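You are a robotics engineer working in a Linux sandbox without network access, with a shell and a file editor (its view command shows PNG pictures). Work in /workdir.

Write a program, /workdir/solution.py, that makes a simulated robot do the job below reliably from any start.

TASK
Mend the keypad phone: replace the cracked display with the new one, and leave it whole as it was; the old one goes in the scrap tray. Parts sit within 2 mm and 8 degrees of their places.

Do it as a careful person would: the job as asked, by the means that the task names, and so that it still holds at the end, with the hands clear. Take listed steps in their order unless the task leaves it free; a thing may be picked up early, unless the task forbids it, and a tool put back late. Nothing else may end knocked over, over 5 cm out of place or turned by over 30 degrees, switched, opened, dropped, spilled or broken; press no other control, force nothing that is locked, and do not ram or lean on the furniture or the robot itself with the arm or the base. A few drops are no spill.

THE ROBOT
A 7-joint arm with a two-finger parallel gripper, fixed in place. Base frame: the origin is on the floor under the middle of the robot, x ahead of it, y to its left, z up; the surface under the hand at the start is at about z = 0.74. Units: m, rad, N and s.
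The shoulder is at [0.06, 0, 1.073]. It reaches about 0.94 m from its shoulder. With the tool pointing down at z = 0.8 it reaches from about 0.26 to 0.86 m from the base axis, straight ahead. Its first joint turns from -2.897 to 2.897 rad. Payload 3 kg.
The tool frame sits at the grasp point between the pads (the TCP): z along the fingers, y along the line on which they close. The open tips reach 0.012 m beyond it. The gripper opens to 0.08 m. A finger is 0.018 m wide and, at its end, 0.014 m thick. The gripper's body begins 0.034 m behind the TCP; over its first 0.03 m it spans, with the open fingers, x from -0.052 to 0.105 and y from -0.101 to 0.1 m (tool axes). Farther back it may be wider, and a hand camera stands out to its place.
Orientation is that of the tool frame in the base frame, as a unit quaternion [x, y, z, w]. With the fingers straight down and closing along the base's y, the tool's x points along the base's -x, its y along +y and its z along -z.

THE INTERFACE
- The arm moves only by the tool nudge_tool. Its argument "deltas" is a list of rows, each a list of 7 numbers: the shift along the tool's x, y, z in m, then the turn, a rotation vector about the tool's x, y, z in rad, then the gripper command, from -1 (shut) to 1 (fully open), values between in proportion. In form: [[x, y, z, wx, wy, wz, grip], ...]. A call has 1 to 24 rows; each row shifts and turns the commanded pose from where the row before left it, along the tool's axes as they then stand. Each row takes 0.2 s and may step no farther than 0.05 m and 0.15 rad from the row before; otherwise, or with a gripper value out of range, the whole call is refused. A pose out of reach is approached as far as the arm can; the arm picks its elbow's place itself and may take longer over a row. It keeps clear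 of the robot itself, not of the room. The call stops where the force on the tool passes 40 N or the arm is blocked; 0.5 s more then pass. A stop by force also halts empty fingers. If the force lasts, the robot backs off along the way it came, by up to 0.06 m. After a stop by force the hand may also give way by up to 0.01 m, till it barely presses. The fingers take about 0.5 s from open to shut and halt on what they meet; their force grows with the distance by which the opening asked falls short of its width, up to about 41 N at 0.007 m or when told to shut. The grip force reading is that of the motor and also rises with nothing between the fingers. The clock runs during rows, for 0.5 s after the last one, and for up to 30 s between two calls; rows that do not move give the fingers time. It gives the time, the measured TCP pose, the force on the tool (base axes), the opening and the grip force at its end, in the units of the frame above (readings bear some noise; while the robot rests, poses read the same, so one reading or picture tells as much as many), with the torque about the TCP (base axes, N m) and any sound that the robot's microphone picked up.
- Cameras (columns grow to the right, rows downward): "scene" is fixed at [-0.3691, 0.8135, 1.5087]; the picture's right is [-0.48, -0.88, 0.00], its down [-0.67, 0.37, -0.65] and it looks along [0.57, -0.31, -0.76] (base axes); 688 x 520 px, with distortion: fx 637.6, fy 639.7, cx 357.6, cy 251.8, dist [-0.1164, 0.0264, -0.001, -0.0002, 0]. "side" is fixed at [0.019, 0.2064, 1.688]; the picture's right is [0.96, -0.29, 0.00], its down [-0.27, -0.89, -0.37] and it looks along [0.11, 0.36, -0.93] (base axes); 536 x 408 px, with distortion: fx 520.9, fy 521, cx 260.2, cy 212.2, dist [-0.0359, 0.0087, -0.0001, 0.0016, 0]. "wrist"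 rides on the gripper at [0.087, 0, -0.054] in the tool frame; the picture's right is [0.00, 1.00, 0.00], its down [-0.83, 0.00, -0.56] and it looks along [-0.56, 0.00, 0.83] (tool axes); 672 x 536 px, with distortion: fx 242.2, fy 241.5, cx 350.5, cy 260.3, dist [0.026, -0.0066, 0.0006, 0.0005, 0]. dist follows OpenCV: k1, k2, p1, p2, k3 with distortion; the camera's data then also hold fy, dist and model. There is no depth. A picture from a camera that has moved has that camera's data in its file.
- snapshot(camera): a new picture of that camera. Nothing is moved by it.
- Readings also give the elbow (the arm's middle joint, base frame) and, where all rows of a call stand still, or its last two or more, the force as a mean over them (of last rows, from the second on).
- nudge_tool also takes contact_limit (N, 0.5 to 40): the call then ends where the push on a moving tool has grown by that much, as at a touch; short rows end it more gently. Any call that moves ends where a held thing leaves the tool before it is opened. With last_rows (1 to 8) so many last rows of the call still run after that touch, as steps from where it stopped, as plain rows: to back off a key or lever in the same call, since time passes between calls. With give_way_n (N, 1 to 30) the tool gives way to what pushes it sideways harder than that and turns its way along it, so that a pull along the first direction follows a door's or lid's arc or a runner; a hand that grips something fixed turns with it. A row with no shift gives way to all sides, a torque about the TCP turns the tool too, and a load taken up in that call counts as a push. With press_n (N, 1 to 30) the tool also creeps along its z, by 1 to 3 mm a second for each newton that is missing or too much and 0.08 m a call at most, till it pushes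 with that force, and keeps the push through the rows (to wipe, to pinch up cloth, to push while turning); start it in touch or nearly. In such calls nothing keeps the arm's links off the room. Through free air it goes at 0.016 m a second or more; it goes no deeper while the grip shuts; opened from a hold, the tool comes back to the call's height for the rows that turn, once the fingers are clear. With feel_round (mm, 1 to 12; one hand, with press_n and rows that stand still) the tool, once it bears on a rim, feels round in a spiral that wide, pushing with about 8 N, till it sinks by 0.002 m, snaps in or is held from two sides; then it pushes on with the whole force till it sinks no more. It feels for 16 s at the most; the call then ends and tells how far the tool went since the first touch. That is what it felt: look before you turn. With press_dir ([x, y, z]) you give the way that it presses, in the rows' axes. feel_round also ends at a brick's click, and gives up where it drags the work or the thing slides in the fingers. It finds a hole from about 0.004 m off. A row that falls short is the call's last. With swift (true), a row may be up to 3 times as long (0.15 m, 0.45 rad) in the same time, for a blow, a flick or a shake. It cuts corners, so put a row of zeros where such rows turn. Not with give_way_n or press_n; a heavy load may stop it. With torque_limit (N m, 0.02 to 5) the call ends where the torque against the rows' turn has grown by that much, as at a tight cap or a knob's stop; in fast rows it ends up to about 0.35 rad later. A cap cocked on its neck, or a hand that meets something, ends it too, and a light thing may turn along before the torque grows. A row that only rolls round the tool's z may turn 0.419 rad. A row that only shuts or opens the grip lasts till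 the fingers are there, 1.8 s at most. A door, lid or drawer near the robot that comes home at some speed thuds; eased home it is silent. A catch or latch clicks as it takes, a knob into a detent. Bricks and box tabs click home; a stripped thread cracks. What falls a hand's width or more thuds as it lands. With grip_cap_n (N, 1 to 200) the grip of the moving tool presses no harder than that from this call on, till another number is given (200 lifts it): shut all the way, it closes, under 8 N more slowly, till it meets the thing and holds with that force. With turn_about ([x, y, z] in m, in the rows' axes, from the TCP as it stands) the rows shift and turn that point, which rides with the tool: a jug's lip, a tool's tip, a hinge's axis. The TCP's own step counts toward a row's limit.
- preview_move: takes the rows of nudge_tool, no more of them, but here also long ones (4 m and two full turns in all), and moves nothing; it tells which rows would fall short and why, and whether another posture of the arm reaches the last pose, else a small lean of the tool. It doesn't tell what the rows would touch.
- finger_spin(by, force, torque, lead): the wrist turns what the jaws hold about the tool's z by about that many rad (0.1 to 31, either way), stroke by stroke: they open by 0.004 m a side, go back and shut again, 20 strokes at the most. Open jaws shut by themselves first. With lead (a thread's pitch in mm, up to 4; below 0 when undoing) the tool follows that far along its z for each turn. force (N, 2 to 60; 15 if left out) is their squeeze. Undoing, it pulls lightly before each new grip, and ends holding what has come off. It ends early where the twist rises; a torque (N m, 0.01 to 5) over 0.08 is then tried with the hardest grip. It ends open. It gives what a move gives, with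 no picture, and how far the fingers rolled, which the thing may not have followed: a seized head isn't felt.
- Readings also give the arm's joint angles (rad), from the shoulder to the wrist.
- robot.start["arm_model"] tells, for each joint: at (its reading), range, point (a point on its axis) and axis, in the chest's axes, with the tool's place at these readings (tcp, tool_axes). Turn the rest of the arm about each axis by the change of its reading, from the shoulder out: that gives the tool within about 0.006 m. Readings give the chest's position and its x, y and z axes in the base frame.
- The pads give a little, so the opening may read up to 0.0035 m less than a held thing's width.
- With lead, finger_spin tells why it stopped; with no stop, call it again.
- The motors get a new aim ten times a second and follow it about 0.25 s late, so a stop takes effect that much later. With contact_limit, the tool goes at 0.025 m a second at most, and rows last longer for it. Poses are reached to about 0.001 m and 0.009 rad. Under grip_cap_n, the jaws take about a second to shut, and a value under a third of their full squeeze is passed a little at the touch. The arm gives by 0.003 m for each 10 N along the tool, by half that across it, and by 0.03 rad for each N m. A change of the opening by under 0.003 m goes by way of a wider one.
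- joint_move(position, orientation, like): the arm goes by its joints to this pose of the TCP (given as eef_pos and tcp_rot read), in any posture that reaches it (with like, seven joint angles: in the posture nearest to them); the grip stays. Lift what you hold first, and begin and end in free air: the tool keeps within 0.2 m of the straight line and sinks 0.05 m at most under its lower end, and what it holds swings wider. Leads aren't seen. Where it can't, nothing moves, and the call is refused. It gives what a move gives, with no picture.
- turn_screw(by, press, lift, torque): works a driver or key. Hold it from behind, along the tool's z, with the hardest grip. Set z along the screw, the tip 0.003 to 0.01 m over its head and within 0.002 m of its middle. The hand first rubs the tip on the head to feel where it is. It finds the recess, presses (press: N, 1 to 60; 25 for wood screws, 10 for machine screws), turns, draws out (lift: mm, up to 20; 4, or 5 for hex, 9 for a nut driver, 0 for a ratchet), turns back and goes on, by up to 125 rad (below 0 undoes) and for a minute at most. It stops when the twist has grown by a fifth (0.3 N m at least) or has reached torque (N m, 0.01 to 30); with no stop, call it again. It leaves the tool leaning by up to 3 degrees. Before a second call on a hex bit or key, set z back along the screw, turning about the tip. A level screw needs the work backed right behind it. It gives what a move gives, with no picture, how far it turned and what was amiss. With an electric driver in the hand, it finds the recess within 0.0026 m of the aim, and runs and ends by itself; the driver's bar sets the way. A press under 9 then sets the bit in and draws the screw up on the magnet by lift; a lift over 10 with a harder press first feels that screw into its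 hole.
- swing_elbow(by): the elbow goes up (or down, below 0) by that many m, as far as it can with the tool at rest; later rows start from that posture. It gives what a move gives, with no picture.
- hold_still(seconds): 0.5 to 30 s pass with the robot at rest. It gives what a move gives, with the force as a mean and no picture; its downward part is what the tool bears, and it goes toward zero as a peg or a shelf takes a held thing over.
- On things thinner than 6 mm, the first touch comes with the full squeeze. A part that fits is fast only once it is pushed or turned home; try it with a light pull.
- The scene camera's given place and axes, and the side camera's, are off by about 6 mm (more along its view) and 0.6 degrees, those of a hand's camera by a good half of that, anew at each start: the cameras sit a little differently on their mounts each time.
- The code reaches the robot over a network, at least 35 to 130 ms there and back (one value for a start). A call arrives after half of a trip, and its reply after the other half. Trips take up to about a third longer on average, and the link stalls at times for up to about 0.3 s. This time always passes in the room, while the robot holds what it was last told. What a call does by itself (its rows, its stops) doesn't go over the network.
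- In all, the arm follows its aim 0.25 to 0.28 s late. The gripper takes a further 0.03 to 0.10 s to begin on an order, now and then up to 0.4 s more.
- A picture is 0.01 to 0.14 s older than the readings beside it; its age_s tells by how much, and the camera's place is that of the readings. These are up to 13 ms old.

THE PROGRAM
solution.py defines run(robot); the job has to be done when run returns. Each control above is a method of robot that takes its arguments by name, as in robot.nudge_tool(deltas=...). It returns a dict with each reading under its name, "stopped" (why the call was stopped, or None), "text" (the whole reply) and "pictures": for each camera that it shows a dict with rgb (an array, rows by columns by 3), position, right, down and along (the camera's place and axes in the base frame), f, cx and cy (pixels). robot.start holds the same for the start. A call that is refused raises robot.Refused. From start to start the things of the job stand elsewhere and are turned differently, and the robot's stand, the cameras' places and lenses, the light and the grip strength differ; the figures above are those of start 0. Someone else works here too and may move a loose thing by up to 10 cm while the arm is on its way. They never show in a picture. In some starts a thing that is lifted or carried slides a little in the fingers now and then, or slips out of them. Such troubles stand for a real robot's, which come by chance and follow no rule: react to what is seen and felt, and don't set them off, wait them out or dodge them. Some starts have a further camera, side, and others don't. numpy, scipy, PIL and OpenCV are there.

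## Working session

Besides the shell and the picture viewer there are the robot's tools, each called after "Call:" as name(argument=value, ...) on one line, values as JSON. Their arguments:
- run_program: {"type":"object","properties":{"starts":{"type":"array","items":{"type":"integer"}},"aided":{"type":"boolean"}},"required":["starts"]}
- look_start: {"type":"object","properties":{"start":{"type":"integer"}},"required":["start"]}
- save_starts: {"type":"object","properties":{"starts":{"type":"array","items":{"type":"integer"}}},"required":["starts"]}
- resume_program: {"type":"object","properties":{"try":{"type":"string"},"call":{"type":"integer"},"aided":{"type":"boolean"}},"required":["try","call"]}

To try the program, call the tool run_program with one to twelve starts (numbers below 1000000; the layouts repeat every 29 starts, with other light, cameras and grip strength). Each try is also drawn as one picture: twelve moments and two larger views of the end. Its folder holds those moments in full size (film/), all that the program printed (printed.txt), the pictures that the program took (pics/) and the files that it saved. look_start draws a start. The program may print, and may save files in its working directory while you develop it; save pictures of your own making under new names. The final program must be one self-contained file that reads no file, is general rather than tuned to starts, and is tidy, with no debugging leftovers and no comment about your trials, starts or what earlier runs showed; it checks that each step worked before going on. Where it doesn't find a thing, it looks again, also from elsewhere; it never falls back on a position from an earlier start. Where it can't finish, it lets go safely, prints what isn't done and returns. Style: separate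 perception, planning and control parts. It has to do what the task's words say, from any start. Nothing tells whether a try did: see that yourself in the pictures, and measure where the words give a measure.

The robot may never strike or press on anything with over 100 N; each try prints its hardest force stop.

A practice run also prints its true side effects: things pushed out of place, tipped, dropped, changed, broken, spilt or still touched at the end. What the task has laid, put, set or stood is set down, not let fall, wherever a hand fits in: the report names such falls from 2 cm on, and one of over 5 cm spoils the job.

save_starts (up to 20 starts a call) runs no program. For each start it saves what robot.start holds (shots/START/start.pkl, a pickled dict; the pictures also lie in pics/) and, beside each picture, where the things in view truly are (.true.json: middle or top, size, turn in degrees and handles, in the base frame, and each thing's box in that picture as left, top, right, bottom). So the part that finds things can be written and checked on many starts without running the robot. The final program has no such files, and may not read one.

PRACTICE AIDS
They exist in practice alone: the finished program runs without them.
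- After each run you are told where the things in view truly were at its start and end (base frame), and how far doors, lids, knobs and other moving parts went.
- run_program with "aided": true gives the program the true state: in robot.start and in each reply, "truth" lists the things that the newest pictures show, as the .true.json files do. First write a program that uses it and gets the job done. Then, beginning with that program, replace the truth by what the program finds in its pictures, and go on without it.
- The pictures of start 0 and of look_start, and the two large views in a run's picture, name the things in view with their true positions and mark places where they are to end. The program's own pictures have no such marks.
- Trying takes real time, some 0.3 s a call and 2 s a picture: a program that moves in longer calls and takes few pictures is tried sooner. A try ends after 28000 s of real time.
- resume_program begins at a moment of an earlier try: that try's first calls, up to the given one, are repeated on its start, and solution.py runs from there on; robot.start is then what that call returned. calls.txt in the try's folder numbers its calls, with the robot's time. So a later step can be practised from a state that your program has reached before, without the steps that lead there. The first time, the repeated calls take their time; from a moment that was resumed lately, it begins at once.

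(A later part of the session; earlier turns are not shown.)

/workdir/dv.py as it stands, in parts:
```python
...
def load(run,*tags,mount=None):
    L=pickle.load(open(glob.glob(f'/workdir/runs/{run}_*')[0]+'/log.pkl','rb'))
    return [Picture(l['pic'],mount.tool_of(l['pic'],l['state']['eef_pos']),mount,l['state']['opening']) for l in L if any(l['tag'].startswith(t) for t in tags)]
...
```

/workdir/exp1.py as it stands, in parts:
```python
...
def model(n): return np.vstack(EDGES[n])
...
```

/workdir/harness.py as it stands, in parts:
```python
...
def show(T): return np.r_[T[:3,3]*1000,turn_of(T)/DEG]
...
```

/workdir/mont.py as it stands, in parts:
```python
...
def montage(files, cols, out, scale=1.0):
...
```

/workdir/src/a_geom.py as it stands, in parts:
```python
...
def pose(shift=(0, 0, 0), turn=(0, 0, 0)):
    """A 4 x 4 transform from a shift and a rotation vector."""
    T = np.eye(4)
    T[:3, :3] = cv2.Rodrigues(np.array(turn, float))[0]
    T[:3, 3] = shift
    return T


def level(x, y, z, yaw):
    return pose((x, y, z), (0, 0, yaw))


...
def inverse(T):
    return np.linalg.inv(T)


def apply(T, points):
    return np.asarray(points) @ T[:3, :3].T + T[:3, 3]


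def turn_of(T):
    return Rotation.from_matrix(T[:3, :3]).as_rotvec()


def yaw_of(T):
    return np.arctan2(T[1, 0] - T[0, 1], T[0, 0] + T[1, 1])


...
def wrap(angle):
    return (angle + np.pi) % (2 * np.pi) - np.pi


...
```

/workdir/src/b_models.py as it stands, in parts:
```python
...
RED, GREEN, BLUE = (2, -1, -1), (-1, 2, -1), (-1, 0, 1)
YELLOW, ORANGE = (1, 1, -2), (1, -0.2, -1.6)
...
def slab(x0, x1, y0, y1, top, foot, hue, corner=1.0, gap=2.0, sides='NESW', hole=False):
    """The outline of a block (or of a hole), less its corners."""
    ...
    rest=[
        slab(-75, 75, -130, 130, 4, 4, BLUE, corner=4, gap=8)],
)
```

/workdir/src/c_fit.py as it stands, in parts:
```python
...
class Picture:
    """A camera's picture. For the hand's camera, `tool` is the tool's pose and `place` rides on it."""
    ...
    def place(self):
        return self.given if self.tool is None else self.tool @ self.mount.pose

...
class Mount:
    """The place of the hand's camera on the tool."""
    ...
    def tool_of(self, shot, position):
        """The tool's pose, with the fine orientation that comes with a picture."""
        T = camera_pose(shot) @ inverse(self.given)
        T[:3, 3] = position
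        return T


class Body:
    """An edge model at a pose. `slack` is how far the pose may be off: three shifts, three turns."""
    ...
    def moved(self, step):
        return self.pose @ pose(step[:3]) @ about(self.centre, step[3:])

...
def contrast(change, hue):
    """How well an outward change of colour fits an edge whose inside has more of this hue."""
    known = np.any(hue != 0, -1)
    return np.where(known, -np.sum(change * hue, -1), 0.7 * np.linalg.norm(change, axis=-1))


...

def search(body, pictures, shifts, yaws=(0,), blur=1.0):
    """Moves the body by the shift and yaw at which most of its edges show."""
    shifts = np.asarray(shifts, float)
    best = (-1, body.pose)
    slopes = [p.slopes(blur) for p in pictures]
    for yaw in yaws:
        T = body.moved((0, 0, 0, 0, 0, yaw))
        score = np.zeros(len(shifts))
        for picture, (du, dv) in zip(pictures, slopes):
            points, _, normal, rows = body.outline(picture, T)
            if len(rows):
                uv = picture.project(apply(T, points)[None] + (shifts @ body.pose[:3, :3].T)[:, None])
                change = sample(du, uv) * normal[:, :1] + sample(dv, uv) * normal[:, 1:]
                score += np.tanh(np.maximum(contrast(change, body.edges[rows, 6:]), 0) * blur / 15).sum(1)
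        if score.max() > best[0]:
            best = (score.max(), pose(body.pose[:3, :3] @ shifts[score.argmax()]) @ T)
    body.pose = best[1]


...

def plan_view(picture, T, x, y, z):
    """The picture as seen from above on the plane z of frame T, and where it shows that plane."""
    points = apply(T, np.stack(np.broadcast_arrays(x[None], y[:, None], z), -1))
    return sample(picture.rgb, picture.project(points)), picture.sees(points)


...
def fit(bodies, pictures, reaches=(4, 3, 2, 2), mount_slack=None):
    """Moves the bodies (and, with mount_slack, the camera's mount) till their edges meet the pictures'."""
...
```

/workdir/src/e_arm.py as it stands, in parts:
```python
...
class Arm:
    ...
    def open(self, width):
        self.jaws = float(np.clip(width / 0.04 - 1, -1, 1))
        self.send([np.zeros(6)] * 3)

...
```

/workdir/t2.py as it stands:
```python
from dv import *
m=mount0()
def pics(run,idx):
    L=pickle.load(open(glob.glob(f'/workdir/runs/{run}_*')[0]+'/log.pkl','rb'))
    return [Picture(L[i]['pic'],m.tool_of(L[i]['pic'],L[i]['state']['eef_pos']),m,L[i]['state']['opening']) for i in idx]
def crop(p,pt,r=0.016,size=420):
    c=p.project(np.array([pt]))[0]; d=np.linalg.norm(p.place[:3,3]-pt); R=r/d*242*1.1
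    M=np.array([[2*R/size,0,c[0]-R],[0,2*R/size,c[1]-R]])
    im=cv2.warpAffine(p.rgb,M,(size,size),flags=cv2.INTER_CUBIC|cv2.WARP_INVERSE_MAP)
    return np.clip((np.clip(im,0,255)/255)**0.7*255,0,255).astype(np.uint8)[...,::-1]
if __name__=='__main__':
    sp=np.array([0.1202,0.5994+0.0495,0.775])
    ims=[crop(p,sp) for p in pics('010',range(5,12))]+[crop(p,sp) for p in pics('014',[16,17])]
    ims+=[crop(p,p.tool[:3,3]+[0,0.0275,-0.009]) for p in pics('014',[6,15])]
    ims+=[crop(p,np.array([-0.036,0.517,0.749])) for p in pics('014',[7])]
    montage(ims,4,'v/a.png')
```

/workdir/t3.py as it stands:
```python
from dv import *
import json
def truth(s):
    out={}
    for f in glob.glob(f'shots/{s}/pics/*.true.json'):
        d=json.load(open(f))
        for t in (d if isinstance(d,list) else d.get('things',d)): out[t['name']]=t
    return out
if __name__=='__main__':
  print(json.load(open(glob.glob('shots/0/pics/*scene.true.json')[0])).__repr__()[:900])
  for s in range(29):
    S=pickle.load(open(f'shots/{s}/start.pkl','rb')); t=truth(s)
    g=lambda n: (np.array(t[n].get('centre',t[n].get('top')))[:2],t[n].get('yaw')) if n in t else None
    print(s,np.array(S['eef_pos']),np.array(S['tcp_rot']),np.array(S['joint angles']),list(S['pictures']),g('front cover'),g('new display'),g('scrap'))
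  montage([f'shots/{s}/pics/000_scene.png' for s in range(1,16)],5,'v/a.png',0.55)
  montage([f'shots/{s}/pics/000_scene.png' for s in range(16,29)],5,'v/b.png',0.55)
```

```bash
cd /workdir; cat > t4.py <<'E'
from t3 import *
for s in range(29):
    S=pickle.load(open(f'shots/{s}/start.pkl','rb')); t=truth(s)
    sh=np.array(S['chest position'])+np.array(S['arm_model']['point'][1])
    r=lambda n: np.linalg.norm(np.array(t[n].get('centre',t[n].get('top')))[:2]-sh[:2])
    print(s,sh*1000,'%.3f %.3f %.3f'%(r('front cover'),r('new display'),r('scrap')),np.array(S['pictures']['side']['position']),np.array(S['pictures']['scene']['position']))
E
python t4.py; cat > t5.py <<'E'
from t2 import *
P=pics('008',[30,31,32]); T=level(0.237,0.643,0.74,-46*DEG)
x=np.arange(-70,70,0.25)*MM
ims=[]
for z in (0.022,0.004):
  for p in P:
    im=plan_view(p,T,x,x[::-1],z)[0][...,::-1].astype(np.uint8).copy()
    for k in range(-60,61,10):
        c=int((k+70)*4); cv2.line(im,(c,275),(c,285),(255,0,0),1); cv2.line(im,(275,c),(285,c),(255,0,0),1)
    ims.append(im)
montage(ims,3,'v/a.png')
E
python t5.py
```

```text
0 [  60.1    0.1 1073. ] 0.603 0.488 0.667 [0.02 0.21 1.69] [-0.37  0.81  1.51]
1 [  59.8    0.  1073. ] 0.573 0.604 0.727 [0.59 0.09 1.61] [-0.1   0.22  1.89]
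2 [  59.9    0.1 1073.1] 0.589 0.629 0.707 [-0.92 -0.24  2.34] [-0.2   0.61  1.46]
3 [  60.1   -0.1 1073. ] 0.647 0.734 0.774 [-0.77  0.53  1.75] [-0.12  0.22  1.35]
4 [  60.1   -0.1 1072.9] 0.680 0.714 0.800 [0.6  0.01 1.71] [-0.27  0.46  1.74]
5 [  60.2    0.1 1073. ] 0.680 0.749 0.835 [0.51 0.23 1.69] [-0.27  0.66  1.63]
6 [  60.1    0.  1073.1] 0.680 0.698 0.835 [-0.28 -0.18  2.08] [0.08 0.27 1.52]
7 [  59.9    0.  1072.9] 0.644 0.691 0.796 [-0.16 -0.28  2.2 ] [0.15 0.02 1.59]
8 [  60.2    0.  1072.9] 0.679 0.735 0.828 [-0.4  -0.2   2.13] [0.04 0.26 1.62]
9 [  59.8   -0.1 1072.9] 0.717 0.719 0.863 [-0.73 -0.03  1.76] [-0.07  0.7   1.37]
10 [  60.     0.  1072.9] 0.703 0.635 0.785 [-0.89  0.09  1.94] [-0.37  0.32  1.46]
11 [  59.9    0.1 1072.9] 0.717 0.720 0.832 [-0.62  0.57  1.9 ] [0.09 0.3  1.54]
12 [  60.     0.  1072.9] 0.686 0.718 0.809 [0.64 0.21 1.67] [0.07 0.64 1.56]
13 [  59.9    0.  1073. ] 0.679 0.687 0.828 [0.57 0.21 1.75] [-0.38  0.65  1.77]
14 [  60.1   -0.1 1072.9] 0.609 0.581 0.722 [-0.7  -0.18  1.75] [-0.12  0.07  1.35]
15 [  59.9   -0.1 1073.2] 0.647 0.734 0.792 [-0.06  0.57  1.39] [-0.27 -0.04  1.56]
16 [  60.    -0.1 1073.2] 0.683 0.667 0.794 [0.29 0.29 1.71] [-0.33  0.71  1.53]
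17 [  60.1    0.  1073.1] 0.686 0.749 0.828 [-0.24  0.75  1.68] [0.01 0.23 1.45]
18 [  60.     0.1 1073.1] 0.631 0.616 0.763 [-0.13  0.66  1.44] [-0.36  0.11  1.67]
19 [  60.     0.1 1072.9] 0.588 0.636 0.724 [-0.56  0.67  1.76] [0.4  0.65 1.32]
20 [  59.9   -0.2 1073.2] 0.686 0.691 0.828 [-0.33 -0.22  2.17] [0.05 0.06 1.59]
21 [  60.     0.2 1073. ] 0.589 0.746 0.677 [-0.78 -0.2   1.83] [-0.19  0.36  1.54]
22 [  60.     0.1 1073. ] 0.576 0.646 0.721 [-0.26 -0.33  2.13] [-0.2   0.09  1.3 ]
23 [  60.     0.  1072.9] 0.750 0.756 0.871 [-0.25 -0.21  2.25] [-0.04  0.26  1.65]
24 [  60.     0.2 1073. ] 0.621 0.532 0.704 [-0.28  0.69  1.53] [-0.5   0.19  1.79]
25 [  60.    0. 1073.] 0.681 0.643 0.786 [-0.31  0.51  2.2 ] [0.19 0.57 1.59]
26 [  59.9    0.  1072.9] 0.576 0.595 0.704 [0.29 0.07 1.68] [-0.32  0.65  1.78]
27 [  60.1    0.  1073. ] 0.616 0.628 0.731 [0.44 0.06 2.  ] [-0.17  0.7   1.3 ]
28 [  60.    -0.1 1073.1] 0.662 0.608 0.749 [-0.28  0.73  2.19] [0.11 0.54 1.58]
```

View /workdir/v/a.png

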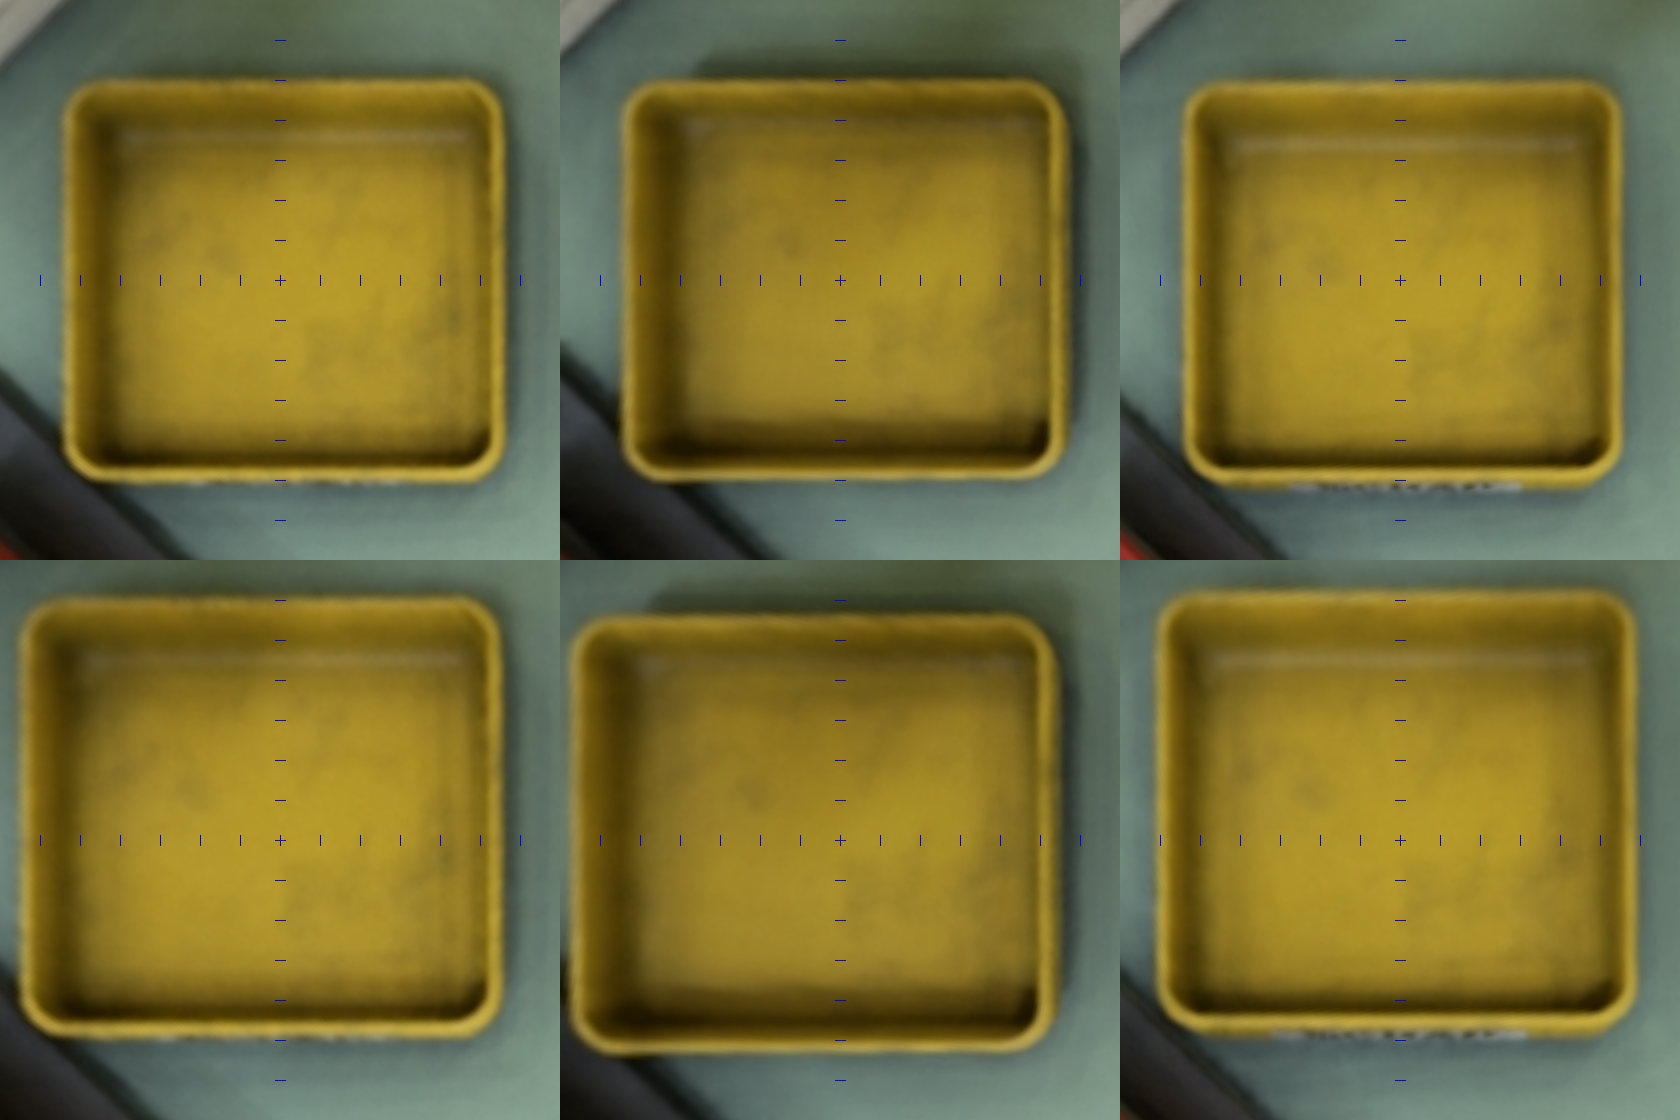

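```bash
cd /workdir; ls runs/008_start0; cat > t5.py <<'E'
from t2 import *
P=pics('008',range(13))
for p in P: print(p.tool[:3,3]*1000-[120,599,0],p.tool[:3,2],p.place[:3,3]*1000-[120,599,0],p.place[:3,2])
E
python t5.py; cat t1.py | head -40
cat > src/d_find.py <<'E'


# ------------------------------------------------- perception: finding things

TABLE = 0.74
BOARD = TABLE + 0.03
REST_BESIDE_PHONE = pose((-0.155, -0.015, TABLE - BOARD))


def tint(rgb, hue, low, high):
    """From 0 to 1, how much of this hue the pixels have."""
    return np.clip((rgb @ np.float32(hue) / (rgb.sum(-1) + 30) - low) / (high - low), 0, 1)


def find_phone(picture, middle=(0.2, 0.0), span=1.0, step=0.008):
    """A score up to 1 and the rough pose of a red phone that has the blue work rest on its left."""
    axis = np.arange(-span, span, step)
    maps = []
    for z, hue, low, high in ((TABLE + 0.005, BLUE, 0.15, 0.28), (BOARD + 0.007, RED, 0.2, 0.5)):
        rgb, seen = plan_view(picture, pose((*middle, 0)), axis, axis, z)
        maps.append(np.float32(tint(rgb, hue, low, high) * seen))
    reach = np.arange(-round(0.32 / step), round(0.32 / step) + 1) * step
    dx, dy = np.meshgrid(reach, reach)

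    def box(x, y, half_x, half_y):
        inside = np.clip((half_x - np.abs(x)) / step + 0.5, 0, 1) * np.clip((half_y - np.abs(y)) / step + 0.5, 0, 1)
        return np.float32(inside / inside.sum())

    best = (0.0, None)
    for yaw in np.arange(-np.pi, np.pi, 5 * DEG):
        x, y = dx * np.cos(yaw) + dy * np.sin(yaw), dy * np.cos(yaw) - dx * np.sin(yaw)
        rest = box(x - REST_BESIDE_PHONE[0, 3], y - REST_BESIDE_PHONE[1, 3], 0.075, 0.13)
        blue, red = (cv2.filter2D(image, -1, kernel, borderType=cv2.BORDER_CONSTANT)
                     for image, kernel in zip(maps, (rest, box(x, y, 0.028, 0.06))))
        score = blue * np.sqrt(np.clip(red / 0.6, 0, 1))
        j, i = np.unravel_index(score.argmax(), score.shape)
        if score[j, i] > best[0]:
            best = (float(score[j, i]), level(middle[0] + axis[i], middle[1] + axis[j], BOARD, yaw))
    return best
E
cat > t6.py <<'E'
from t3 import *
import time
for s in range(29):
    S=pickle.load(open(f'shots/{s}/start.pkl','rb')); t=truth(s)['front cover']; m=Mount(S); out=[]
    t0=time.time()
    for c,sh in S['pictures'].items():
        p=Picture(sh,m.tool_of(sh,S['eef_pos']),m,0.08) if c=='wrist' else Picture(sh)
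        sc,T=find_phone(p)
        out.append('%s %.2f %s'%(c,sc,'-' if T is None else '%4.0f %4.0f'%(np.linalg.norm(T[:2,3]-t['centre'][:2])*1000,wrap(yaw_of(T)-t['yaw']*DEG)/DEG)))
    print(s,' | '.join(out),'%.1fs'%(time.time()-t0))
E
python t6.py
```

```text
calls.txt
film
film.png
he.npy
log.pkl
pics
printed.txt
solution.py
tracks.pkl
[  1.1 -17.4 857.2] [-0.   -0.01 -1.  ] [   0.12 -106.61  916.35] [ 0.01  0.56 -0.83]
[  0.7  -0.4 902.4] [-0.   -0.35 -0.94] [  0.02 -64.22 988.34] [ 0.    0.24 -0.97]
[  6.1 -14.4 858.3] [ 0.   -0.01 -1.  ] [ 63.19 -83.02 917.38] [-0.36  0.43 -0.83]
[ -5.2  -1.1 903.5] [ 0.22 -0.26 -0.94] [ 35.27 -50.54 989.39] [-0.15  0.19 -0.97]
[  7.7 -10.3 857. ] [ 0. -0. -1.] [ 95.7  -26.06 915.87] [-0.55  0.1  -0.83]
[ -9.2  -7.8 904.1] [ 0.34 -0.06 -0.94] [ 53.9  -19.14 989.83] [-0.24  0.04 -0.97]
[ -4.9 -16.1 856.6] [-0.  0. -1.] [-62.96 -84.32 915.2 ] [ 0.37  0.43 -0.83]
[  8.7  -1.9 903.3] [-0.22 -0.26 -0.94] [-32.93 -50.48 989.13] [ 0.16  0.18 -0.97]
[ -8.4 -10.3 857.6] [-0. -0. -1.] [-96.54 -24.91 916.57] [ 0.55  0.09 -0.83]
[ 10.9  -7.1 901.7] [-0.34 -0.06 -0.94] [-52.08 -17.78 987.6 ] [ 0.24  0.04 -0.97]
[ -0.1  29.5 847.3] [-0.   -0.53 -0.85] [ -0.47 -15.88 944.25] [ 0.    0.04 -1.  ]
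[-33.2 -36.  875.9] [ 0.29 -0.   -0.96] [ -51.09 -125.42  931.96] [ 0.25  0.56 -0.79]
[ 34.3 -33.3 875.8] [-0.29 -0.   -0.96] [  51.19 -122.61  932.34] [-0.24  0.56 -0.79]
from dv import *
import time
m=mount0()
T=level(0.12017,0.59936,0.77004,-0.001)
GY=dict(display=21.5,frame=22,keypad=-27.5,cover=0)
ims=[]
def inhand(p,name,dz=14):
    H=np.array([[0,-1,0,GY[name]*MM],[-1,0,0,0],[0,0,-1,dz*MM],[0,0,0,1.]])
    E=model(name) if name!='frame' else np.vstack([model('frame'),model('speaker')])
    b=Body(E,p.tool@H,[.0005,.003,.001,.03,.03,.02]); t=time.time()
    search(b,[p],grid(0,6*MM,1*MM),blur=0.7)
    fit([b],[p],reaches=(3,2,2))
    D=inverse(p.tool@H)@b.pose; c=np.array([0,GY[name]*MM,0])
    W=inverse(T)@b.pose
    print(name,'in hand',(apply(D,c)-c)*1000,turn_of(D)/DEG,'m %.2f s %.2f'%(b.match,b.seen),'| vs seat',(apply(W,c)-c)*1000,turn_of(W)/DEG,'%.2f'%(time.time()-t))
    ims.append(draw(p,[b],size=470))
E=printed_edges(load('008','[0.12',mount=m)[:11:2],T,-17,17,-50,-20,8.5); print(E.shape); EDGES['keypad'].append(E)
P=load('013','',mount=m)
for i,n in ((6,'frame'),(7,'frame'),(9,'keypad'),(10,'keypad')): inhand(P[i],n)
for r,t,n in (('010','keypad gripped','keypad'),('010','keypad held','keypad'),('010','frame gripped','frame'),('010','frame held','frame')):
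    print(t,end=': '); inhand(load(r,t,mount=m)[0],n)
montage(ims[:12],4,'v/a.png')
nok=load('010','no keypad',mount=m);opn=load('009','open',mount=m)
tune('frame',[(T,nok+load('010','frame gripped',mount=m))])
tune('keypad',[(T,opn+load('010','keypad gripped',mount=m))])
0 scene 0.95    8   -0 | wrist 0.80    8   -0 | side 0.82    0   -0 2.9s
1 scene 0.01  160  -35 | wrist 0.86    7   -0 | side 0.57    7   -0 3.3s
2 scene 0.83    3   -0 | wrist 0.84    6   -0 | side 0.90   12   -0 3.3s
3 scene 0.71    7   -0 | wrist 0.79    4   -0 | side 0.74    4   -0 3.3s
4 scene 0.93    3   -0 | wrist 0.29   18   -0 | side 0.94    8   -0 3.1s
5 scene 0.61   27   -0 | wrist 0.66   10   -0 | side 0.51   10   -0 3.2s
6 scene 0.84   19   -0 | wrist 0.54    3   -0 | side 0.68    6   -0 3.3s
7 scene 0.69   10   -0 | wrist 0.89    2   -0 | side 0.00 - 3.1s
8 scene 0.89   14   -0 | wrist 0.00  796  -65 | side 0.58    9   -0 2.8s
9 scene 0.97   17   -0 | wrist 0.06  108   -5 | side 0.81    8   -0 3.3s
10 scene 0.86    9   -0 | wrist 0.00  796  -30 | side 0.90    9   -0 3.0s
11 scene 0.85    2   -0 | wrist 0.78   10   -0 | side 0.80   10   -0 2.4s
12 scene 0.83   12   -0 | wrist 0.85    3   -0 | side 0.83   10   -0 2.7s
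13 scene 0.80   14   -0 | wrist 0.83   16   -0 | side 0.82    9   -0 2.4s
14 scene 0.87    6   -0 | wrist 0.90    6   -0 | side 0.51    6   -0 2.9s
15 scene 0.96   24   -0 | wrist 0.37   12   -0 | side 0.54   15   -0 3.2s
16 scene 0.94    8   -0 | wrist 0.41  320 -180 | side 0.80    6   -0 3.3s
17 scene 0.77   15   -0 | wrist 0.77    8   -0 | side 0.84    6   -0 3.3s
18 scene 0.91   23   -0 | wrist 0.35    3   -0 | side 0.76    6   -0 3.2s
19 scene 0.74    4   -0 | wrist 0.91   11   -0 | side 0.87    4   -0 3.3s
20 scene 0.89    6   -0 | wrist 0.07   70   -0 | side 0.72   18   -0 3.2s
21 scene 0.94    6   -0 | wrist 0.00  812  -30 | side 0.92   14   -0 3.2s
22 scene 0.87   21   -0 | wrist 0.04  126    5 | side 0.45   12   -0 3.2s
23 scene 0.00 - | wrist 0.78    3   -0 | side 0.60    6   -0 3.2s
24 scene 0.96   20   -0 | wrist 0.00  746  -55 | side 0.97    4   -0 3.2s
25 scene 0.80   13   -0 | wrist 0.85    6   -0 | side 0.38    7   -0 3.0s
26 scene 0.54   16   -0 | wrist 0.91    4   -0 | side 0.83    4   -0 2.7s
27 scene 0.81    6   -0 | wrist 0.83    6   -0 | side 0.54    6   -0 2.6s
28 scene 0.87   11   -0 | wrist 0.88    4   -0 | side 0.89   11   -0 3.4s
```

```bash
cd /workdir; mkdir -p old; cp -r src old/src_ctx2
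python - <<'E'
import re
p='src/b_models.py'; s=open(p).read()
s=s.replace("""        slab(-75, 75, -130, 130, 4, 4, BLUE, corner=4, gap=8)],
""","""        slab(-75, 75, -130, 130, 4, 4, BLUE, corner=4, gap=8)],
    tray=[
        slab(-54.7, 54.7, -49.7, 49.7, 22, 14, YELLOW, corner=10, gap=5)],
""")
open(p,'w').write(s)
p='src/c_fit.py'; s=open(p).read()
s=s.replace('''def search(body, pictures, shifts, yaws=(0,), blur=1.0):
    """Moves the body by the shift and yaw at which most of its edges show."""''','''def search(body, pictures, shifts, turns=((0, 0, 0),), blur=0.8):
    """Moves the body by the shift and the turn at which most of its edges show."""''')
s=s.replace('''    for yaw in yaws:
        T = body.moved((0, 0, 0, 0, 0, yaw))''','''    for turn in turns:
        T = body.moved((0, 0, 0, *turn))''')
s=s.replace('''def plan_view(''','''def fan(axis, span, step):
    """Turns about one axis that cover plus and minus this span."""
    return np.outer(np.arange(-round(span / step), round(span / step) + 1) * step, np.eye(3)[axis])


def plan_view(''')
open(p,'w').write(s)
E
cat >> src/d_find.py <<'E'


def scan(edges, pictures, T, bounds, height, count=4):
    """The level poses at this height, within bounds of frame T, at which a shape's edges show best."""
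    centre = (edges[:, :2].min(0) + edges[:, :2].max(0)) / 2
    points = edges[np.unique(np.linspace(0, len(edges) - 1, 70).astype(int))]
    offsets = points[:, :2] - centre
    radius = np.linalg.norm(offsets, axis=1).max()
    step = float(np.clip(radius / 18, 0.8 * MM, 2.5 * MM))
    pad = int(radius / step) + 2
    x, y = (np.arange(low - pad * step, high + pad * step, step) for low, high in bounds)
    hues, kinds = np.unique(np.float32(points[:, 6:]), axis=0, return_inverse=True)
    ways = np.arange(16) * np.pi / 8
    response = np.zeros((len(hues), len(ways), len(y), len(x)), np.float32)
    views = np.zeros((len(y), len(x)), np.float32)
    for picture in pictures:
        rgb, seen = plan_view(picture, T, x, y, height + np.median(edges[:, 2]) - T[2, 3])
        rgb = cv2.GaussianBlur(rgb, (0, 0), 0.6)
        gx, gy = cv2.Sobel(rgb, -1, 1, 0) / 8, cv2.Sobel(rgb, -1, 0, 1) / 8
        views += seen
        for k, way in enumerate(ways):
            across = gx * np.float32(np.cos(way)) + gy * np.float32(np.sin(way))
            along = np.linalg.norm(gy * np.float32(np.cos(way)) - gx * np.float32(np.sin(way)), axis=-1)
            for h, hue in enumerate(hues):
                strength = np.tanh(np.maximum(contrast(across, hue) - 0.5 * along, 0) / 10) * seen
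                response[h, k] += cv2.dilate(np.float32(strength), np.ones((2, 2)), anchor=(k // 8, k // 8))
    response /= np.maximum(views, 1.5)
    best = np.zeros((len(y) - 2 * pad, len(x) - 2 * pad), np.float32)
    best_yaw = np.zeros_like(best)
    for yaw in np.linspace(-np.pi, np.pi, 4 * int(radius / step) + 4, endpoint=False):
        cells = np.rint(offsets @ level(0, 0, 0, yaw)[:2, :2].T / step).astype(int) + pad
        bins = np.rint((np.arctan2(points[:, 5], points[:, 4]) + yaw) / ways[1]).astype(int) % len(ways)
        score = np.zeros_like(best)
        for (i, j), h, k in zip(cells, kinds.ravel(), bins):
            score += response[h, k, j:j + best.shape[0], i:i + best.shape[1]]
        best_yaw[score > best] = yaw
        best = np.maximum(best, score)
    found = []
    for _ in range(count):
        j, i = np.unravel_index(best.argmax(), best.shape)
        found.append(T @ level(x[i + pad], y[j + pad], height - T[2, 3], best_yaw[j, i]) @ pose((*-centre, 0)))
        cv2.circle(best, (int(i), int(j)), max(3, pad // 4), 0, -1)
    return found


def crack_level(pictures, T):
    """How much fine bright line work a display's glass shows."""
    x, y = np.arange(-13, 13, 0.3) * MM, np.arange(9, 38, 0.3) * MM
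    levels = []
    for picture in pictures:
        rgb, seen = plan_view(picture, T, x, y, 4.2 * MM)
        grey = rgb.mean(2)
        lines = cv2.morphologyEx(cv2.GaussianBlur(grey, (0, 0), 1), cv2.MORPH_TOPHAT, np.ones((9, 9)))
        if seen.mean() > 0.5:
            levels.append(np.percentile(lines[seen], 90))
    return min(levels, default=0.0)
E
cat > t7.py <<'E'
from t2 import *
import time
T=level(0.12017,0.59936,0.77004,-0.001)
def test(name,P,heights,E=None):
    E=model(name) if E is None else E; t=time.time(); out=[]
    for h in heights:
        for C in scan(E,P,T,((-0.3,0.4),(-0.24,0.16)),h):
            b=Body(E,C,[.005,.005,.005,.08,.08,.15]); fit([b],P,reaches=(4,3,2,2))
            out.append((b.match,b.seen,h,apply(b.pose,b.centre)*1000,turn_of(b.pose)/DEG))
    print(name,'%.1fs'%(time.time()-t))
    for o in sorted(out,key=lambda o:-o[0])[:5]: print('  %.2f %.2f'%o[:2],*o[2:])
P=pics('008',[11,12,1])
test('tray',P,[0.74]); test('display',P,[0.74,0.753,0.77]); test('cover',P,[0.745,0.77]); test('rocker',P,[0.745,0.77])
for r,i,D in (('011',[1],None),('011',[13,14,15],level(0.197,0.468,0.753,8*DEG)@pose((0,-0.0215,0))),('010',[18,19],T),('010',[5,6],T),('014',[13,14],T)):
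    p=pics(r,i); print(r,crack_level(p,D if D is not None else p[0].tool@inverse(pose((0,.0215,.0142))@np.array([[0,-1,0,0],[-1,0,0,0],[0,0,-1,0],[0,0,0,1.]]))))
P=pics('010',[26,27,28]); test('frame',P,[0.745,0.753,0.77]); test('speaker',P,[0.743,0.751,0.768]); test('keypad',P,[0.745,0.753,0.77])
E
python t7.py
```

```text
tray 1.2s
  0.85 0.82 0.74 [238.45 643.62 762.25] [ -1.86   0.72 -46.24]
  0.43 0.90 0.74 [222.36 627.61 761.53] [  0.51  -0.56 134.21]
  0.38 0.82 0.74 [249.63 630.36 763.58] [ -2.39   0.93 -45.92]
  0.21 1.00 0.74 [ 97.25 596.18 766.48] [ 1.03  1.11 89.94]
display 10.3s
  0.95 1.00 0.753 [196.95 467.36 757.21] [-0.17 -0.35  7.54]
  0.95 1.00 0.74 [196.96 467.35 757.16] [-0.17 -0.35  7.54]
  0.73 1.00 0.753 [196.52 470.83 757.04] [   0.46   -1.1  -172.56]
  0.72 1.00 0.74 [196.55 470.82 756.95] [   0.41   -1.32 -172.59]
  0.50 1.00 0.77 [120.12 621.99 774.69] [-4.94 -0.54 -0.05]
cover 2.1s
  0.97 1.00 0.745 [120.27 599.69 777.39] [ 0.16 -0.3  -0.05]
  0.97 1.00 0.745 [120.27 599.7  777.38] [ 0.16 -0.29 -0.04]
  0.97 1.00 0.77 [120.27 599.66 777.43] [ 0.15 -0.31 -0.04]
  0.48 1.00 0.77 [120.26 589.71 777.48] [ -0.51   0.3  179.92]
  0.45 1.00 0.745 [120.2  543.72 777.13] [ -0.41  -0.7  179.88]
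rocker 14.7s
  1.00 1.00 0.77 [120.25 587.92 779.46] [ -0.62  -4.07 178.06]
  0.67 1.00 0.77 [120.23 587.9  779.51] [ -0.46  -2.34 -23.3 ]
  0.56 1.00 0.745 [207.32 600.74 753.2 ] [   1.38    0.49 -134.69]
  0.53 1.00 0.77 [126.02 562.99 778.44] [ -1.99   0.67 175.69]
  0.52 1.00 0.745 [215.15 595.   753.45] [  0.8    0.94 138.22]
011 16.572538
011 1.2368476
010 23.152164
010 19.756319
014 1.232591
frame 4.6s
  0.96 1.00 0.745 [-75.46 592.87 754.07] [8.44 0.99 0.29]
  0.96 1.00 0.753 [-75.45 592.86 754.09] [8.46 0.98 0.28]
  0.50 1.00 0.745 [-75.98 676.72 750.93] [-3.2   0.38  0.1 ]
  0.42 1.00 0.753 [-77.12 671.83 756.77] [-1.85 -4.27 -0.54]
  0.41 1.00 0.745 [-76.14 602.25 751.95] [   0.79   -7.85 -176.75]
speaker 13.5s
  0.88 1.00 0.751 [-75.39 621.39 760.66] [ -1.36  -2.32 179.8 ]
  0.54 1.00 0.743 [-74.5  572.19 750.6 ] [  -0.79    0.37 -179.72]
  0.51 1.00 0.743 [-58.41 577.83 751.5 ] [ 0.89 -0.94 88.84]
  0.50 1.00 0.743 [-72.66 572.23 750.45] [ 0.23 -0.59 -2.09]
  0.48 1.00 0.751 [-92.59 611.39 758.11] [ 0.47 -0.76 88.31]
keypad 10.6s
  0.82 1.00 0.753 [-75.94 674.89 760.44] [ 0.49 -1.52 -1.06]
  0.82 1.00 0.745 [-75.98 674.95 760.36] [ 0.53 -1.53 -1.1 ]
  0.47 1.00 0.745 [-77.99 595.08 751.6 ] [   0.01    4.   -179.88]
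  0.46 1.00 0.753 [-33.18 598.47 760.31] [ 10.15  -0.4  -89.77]
  0.45 1.00 0.745 [-33.56 598.34 758.14] [  5.26  -2.82 -87.6 ]
```

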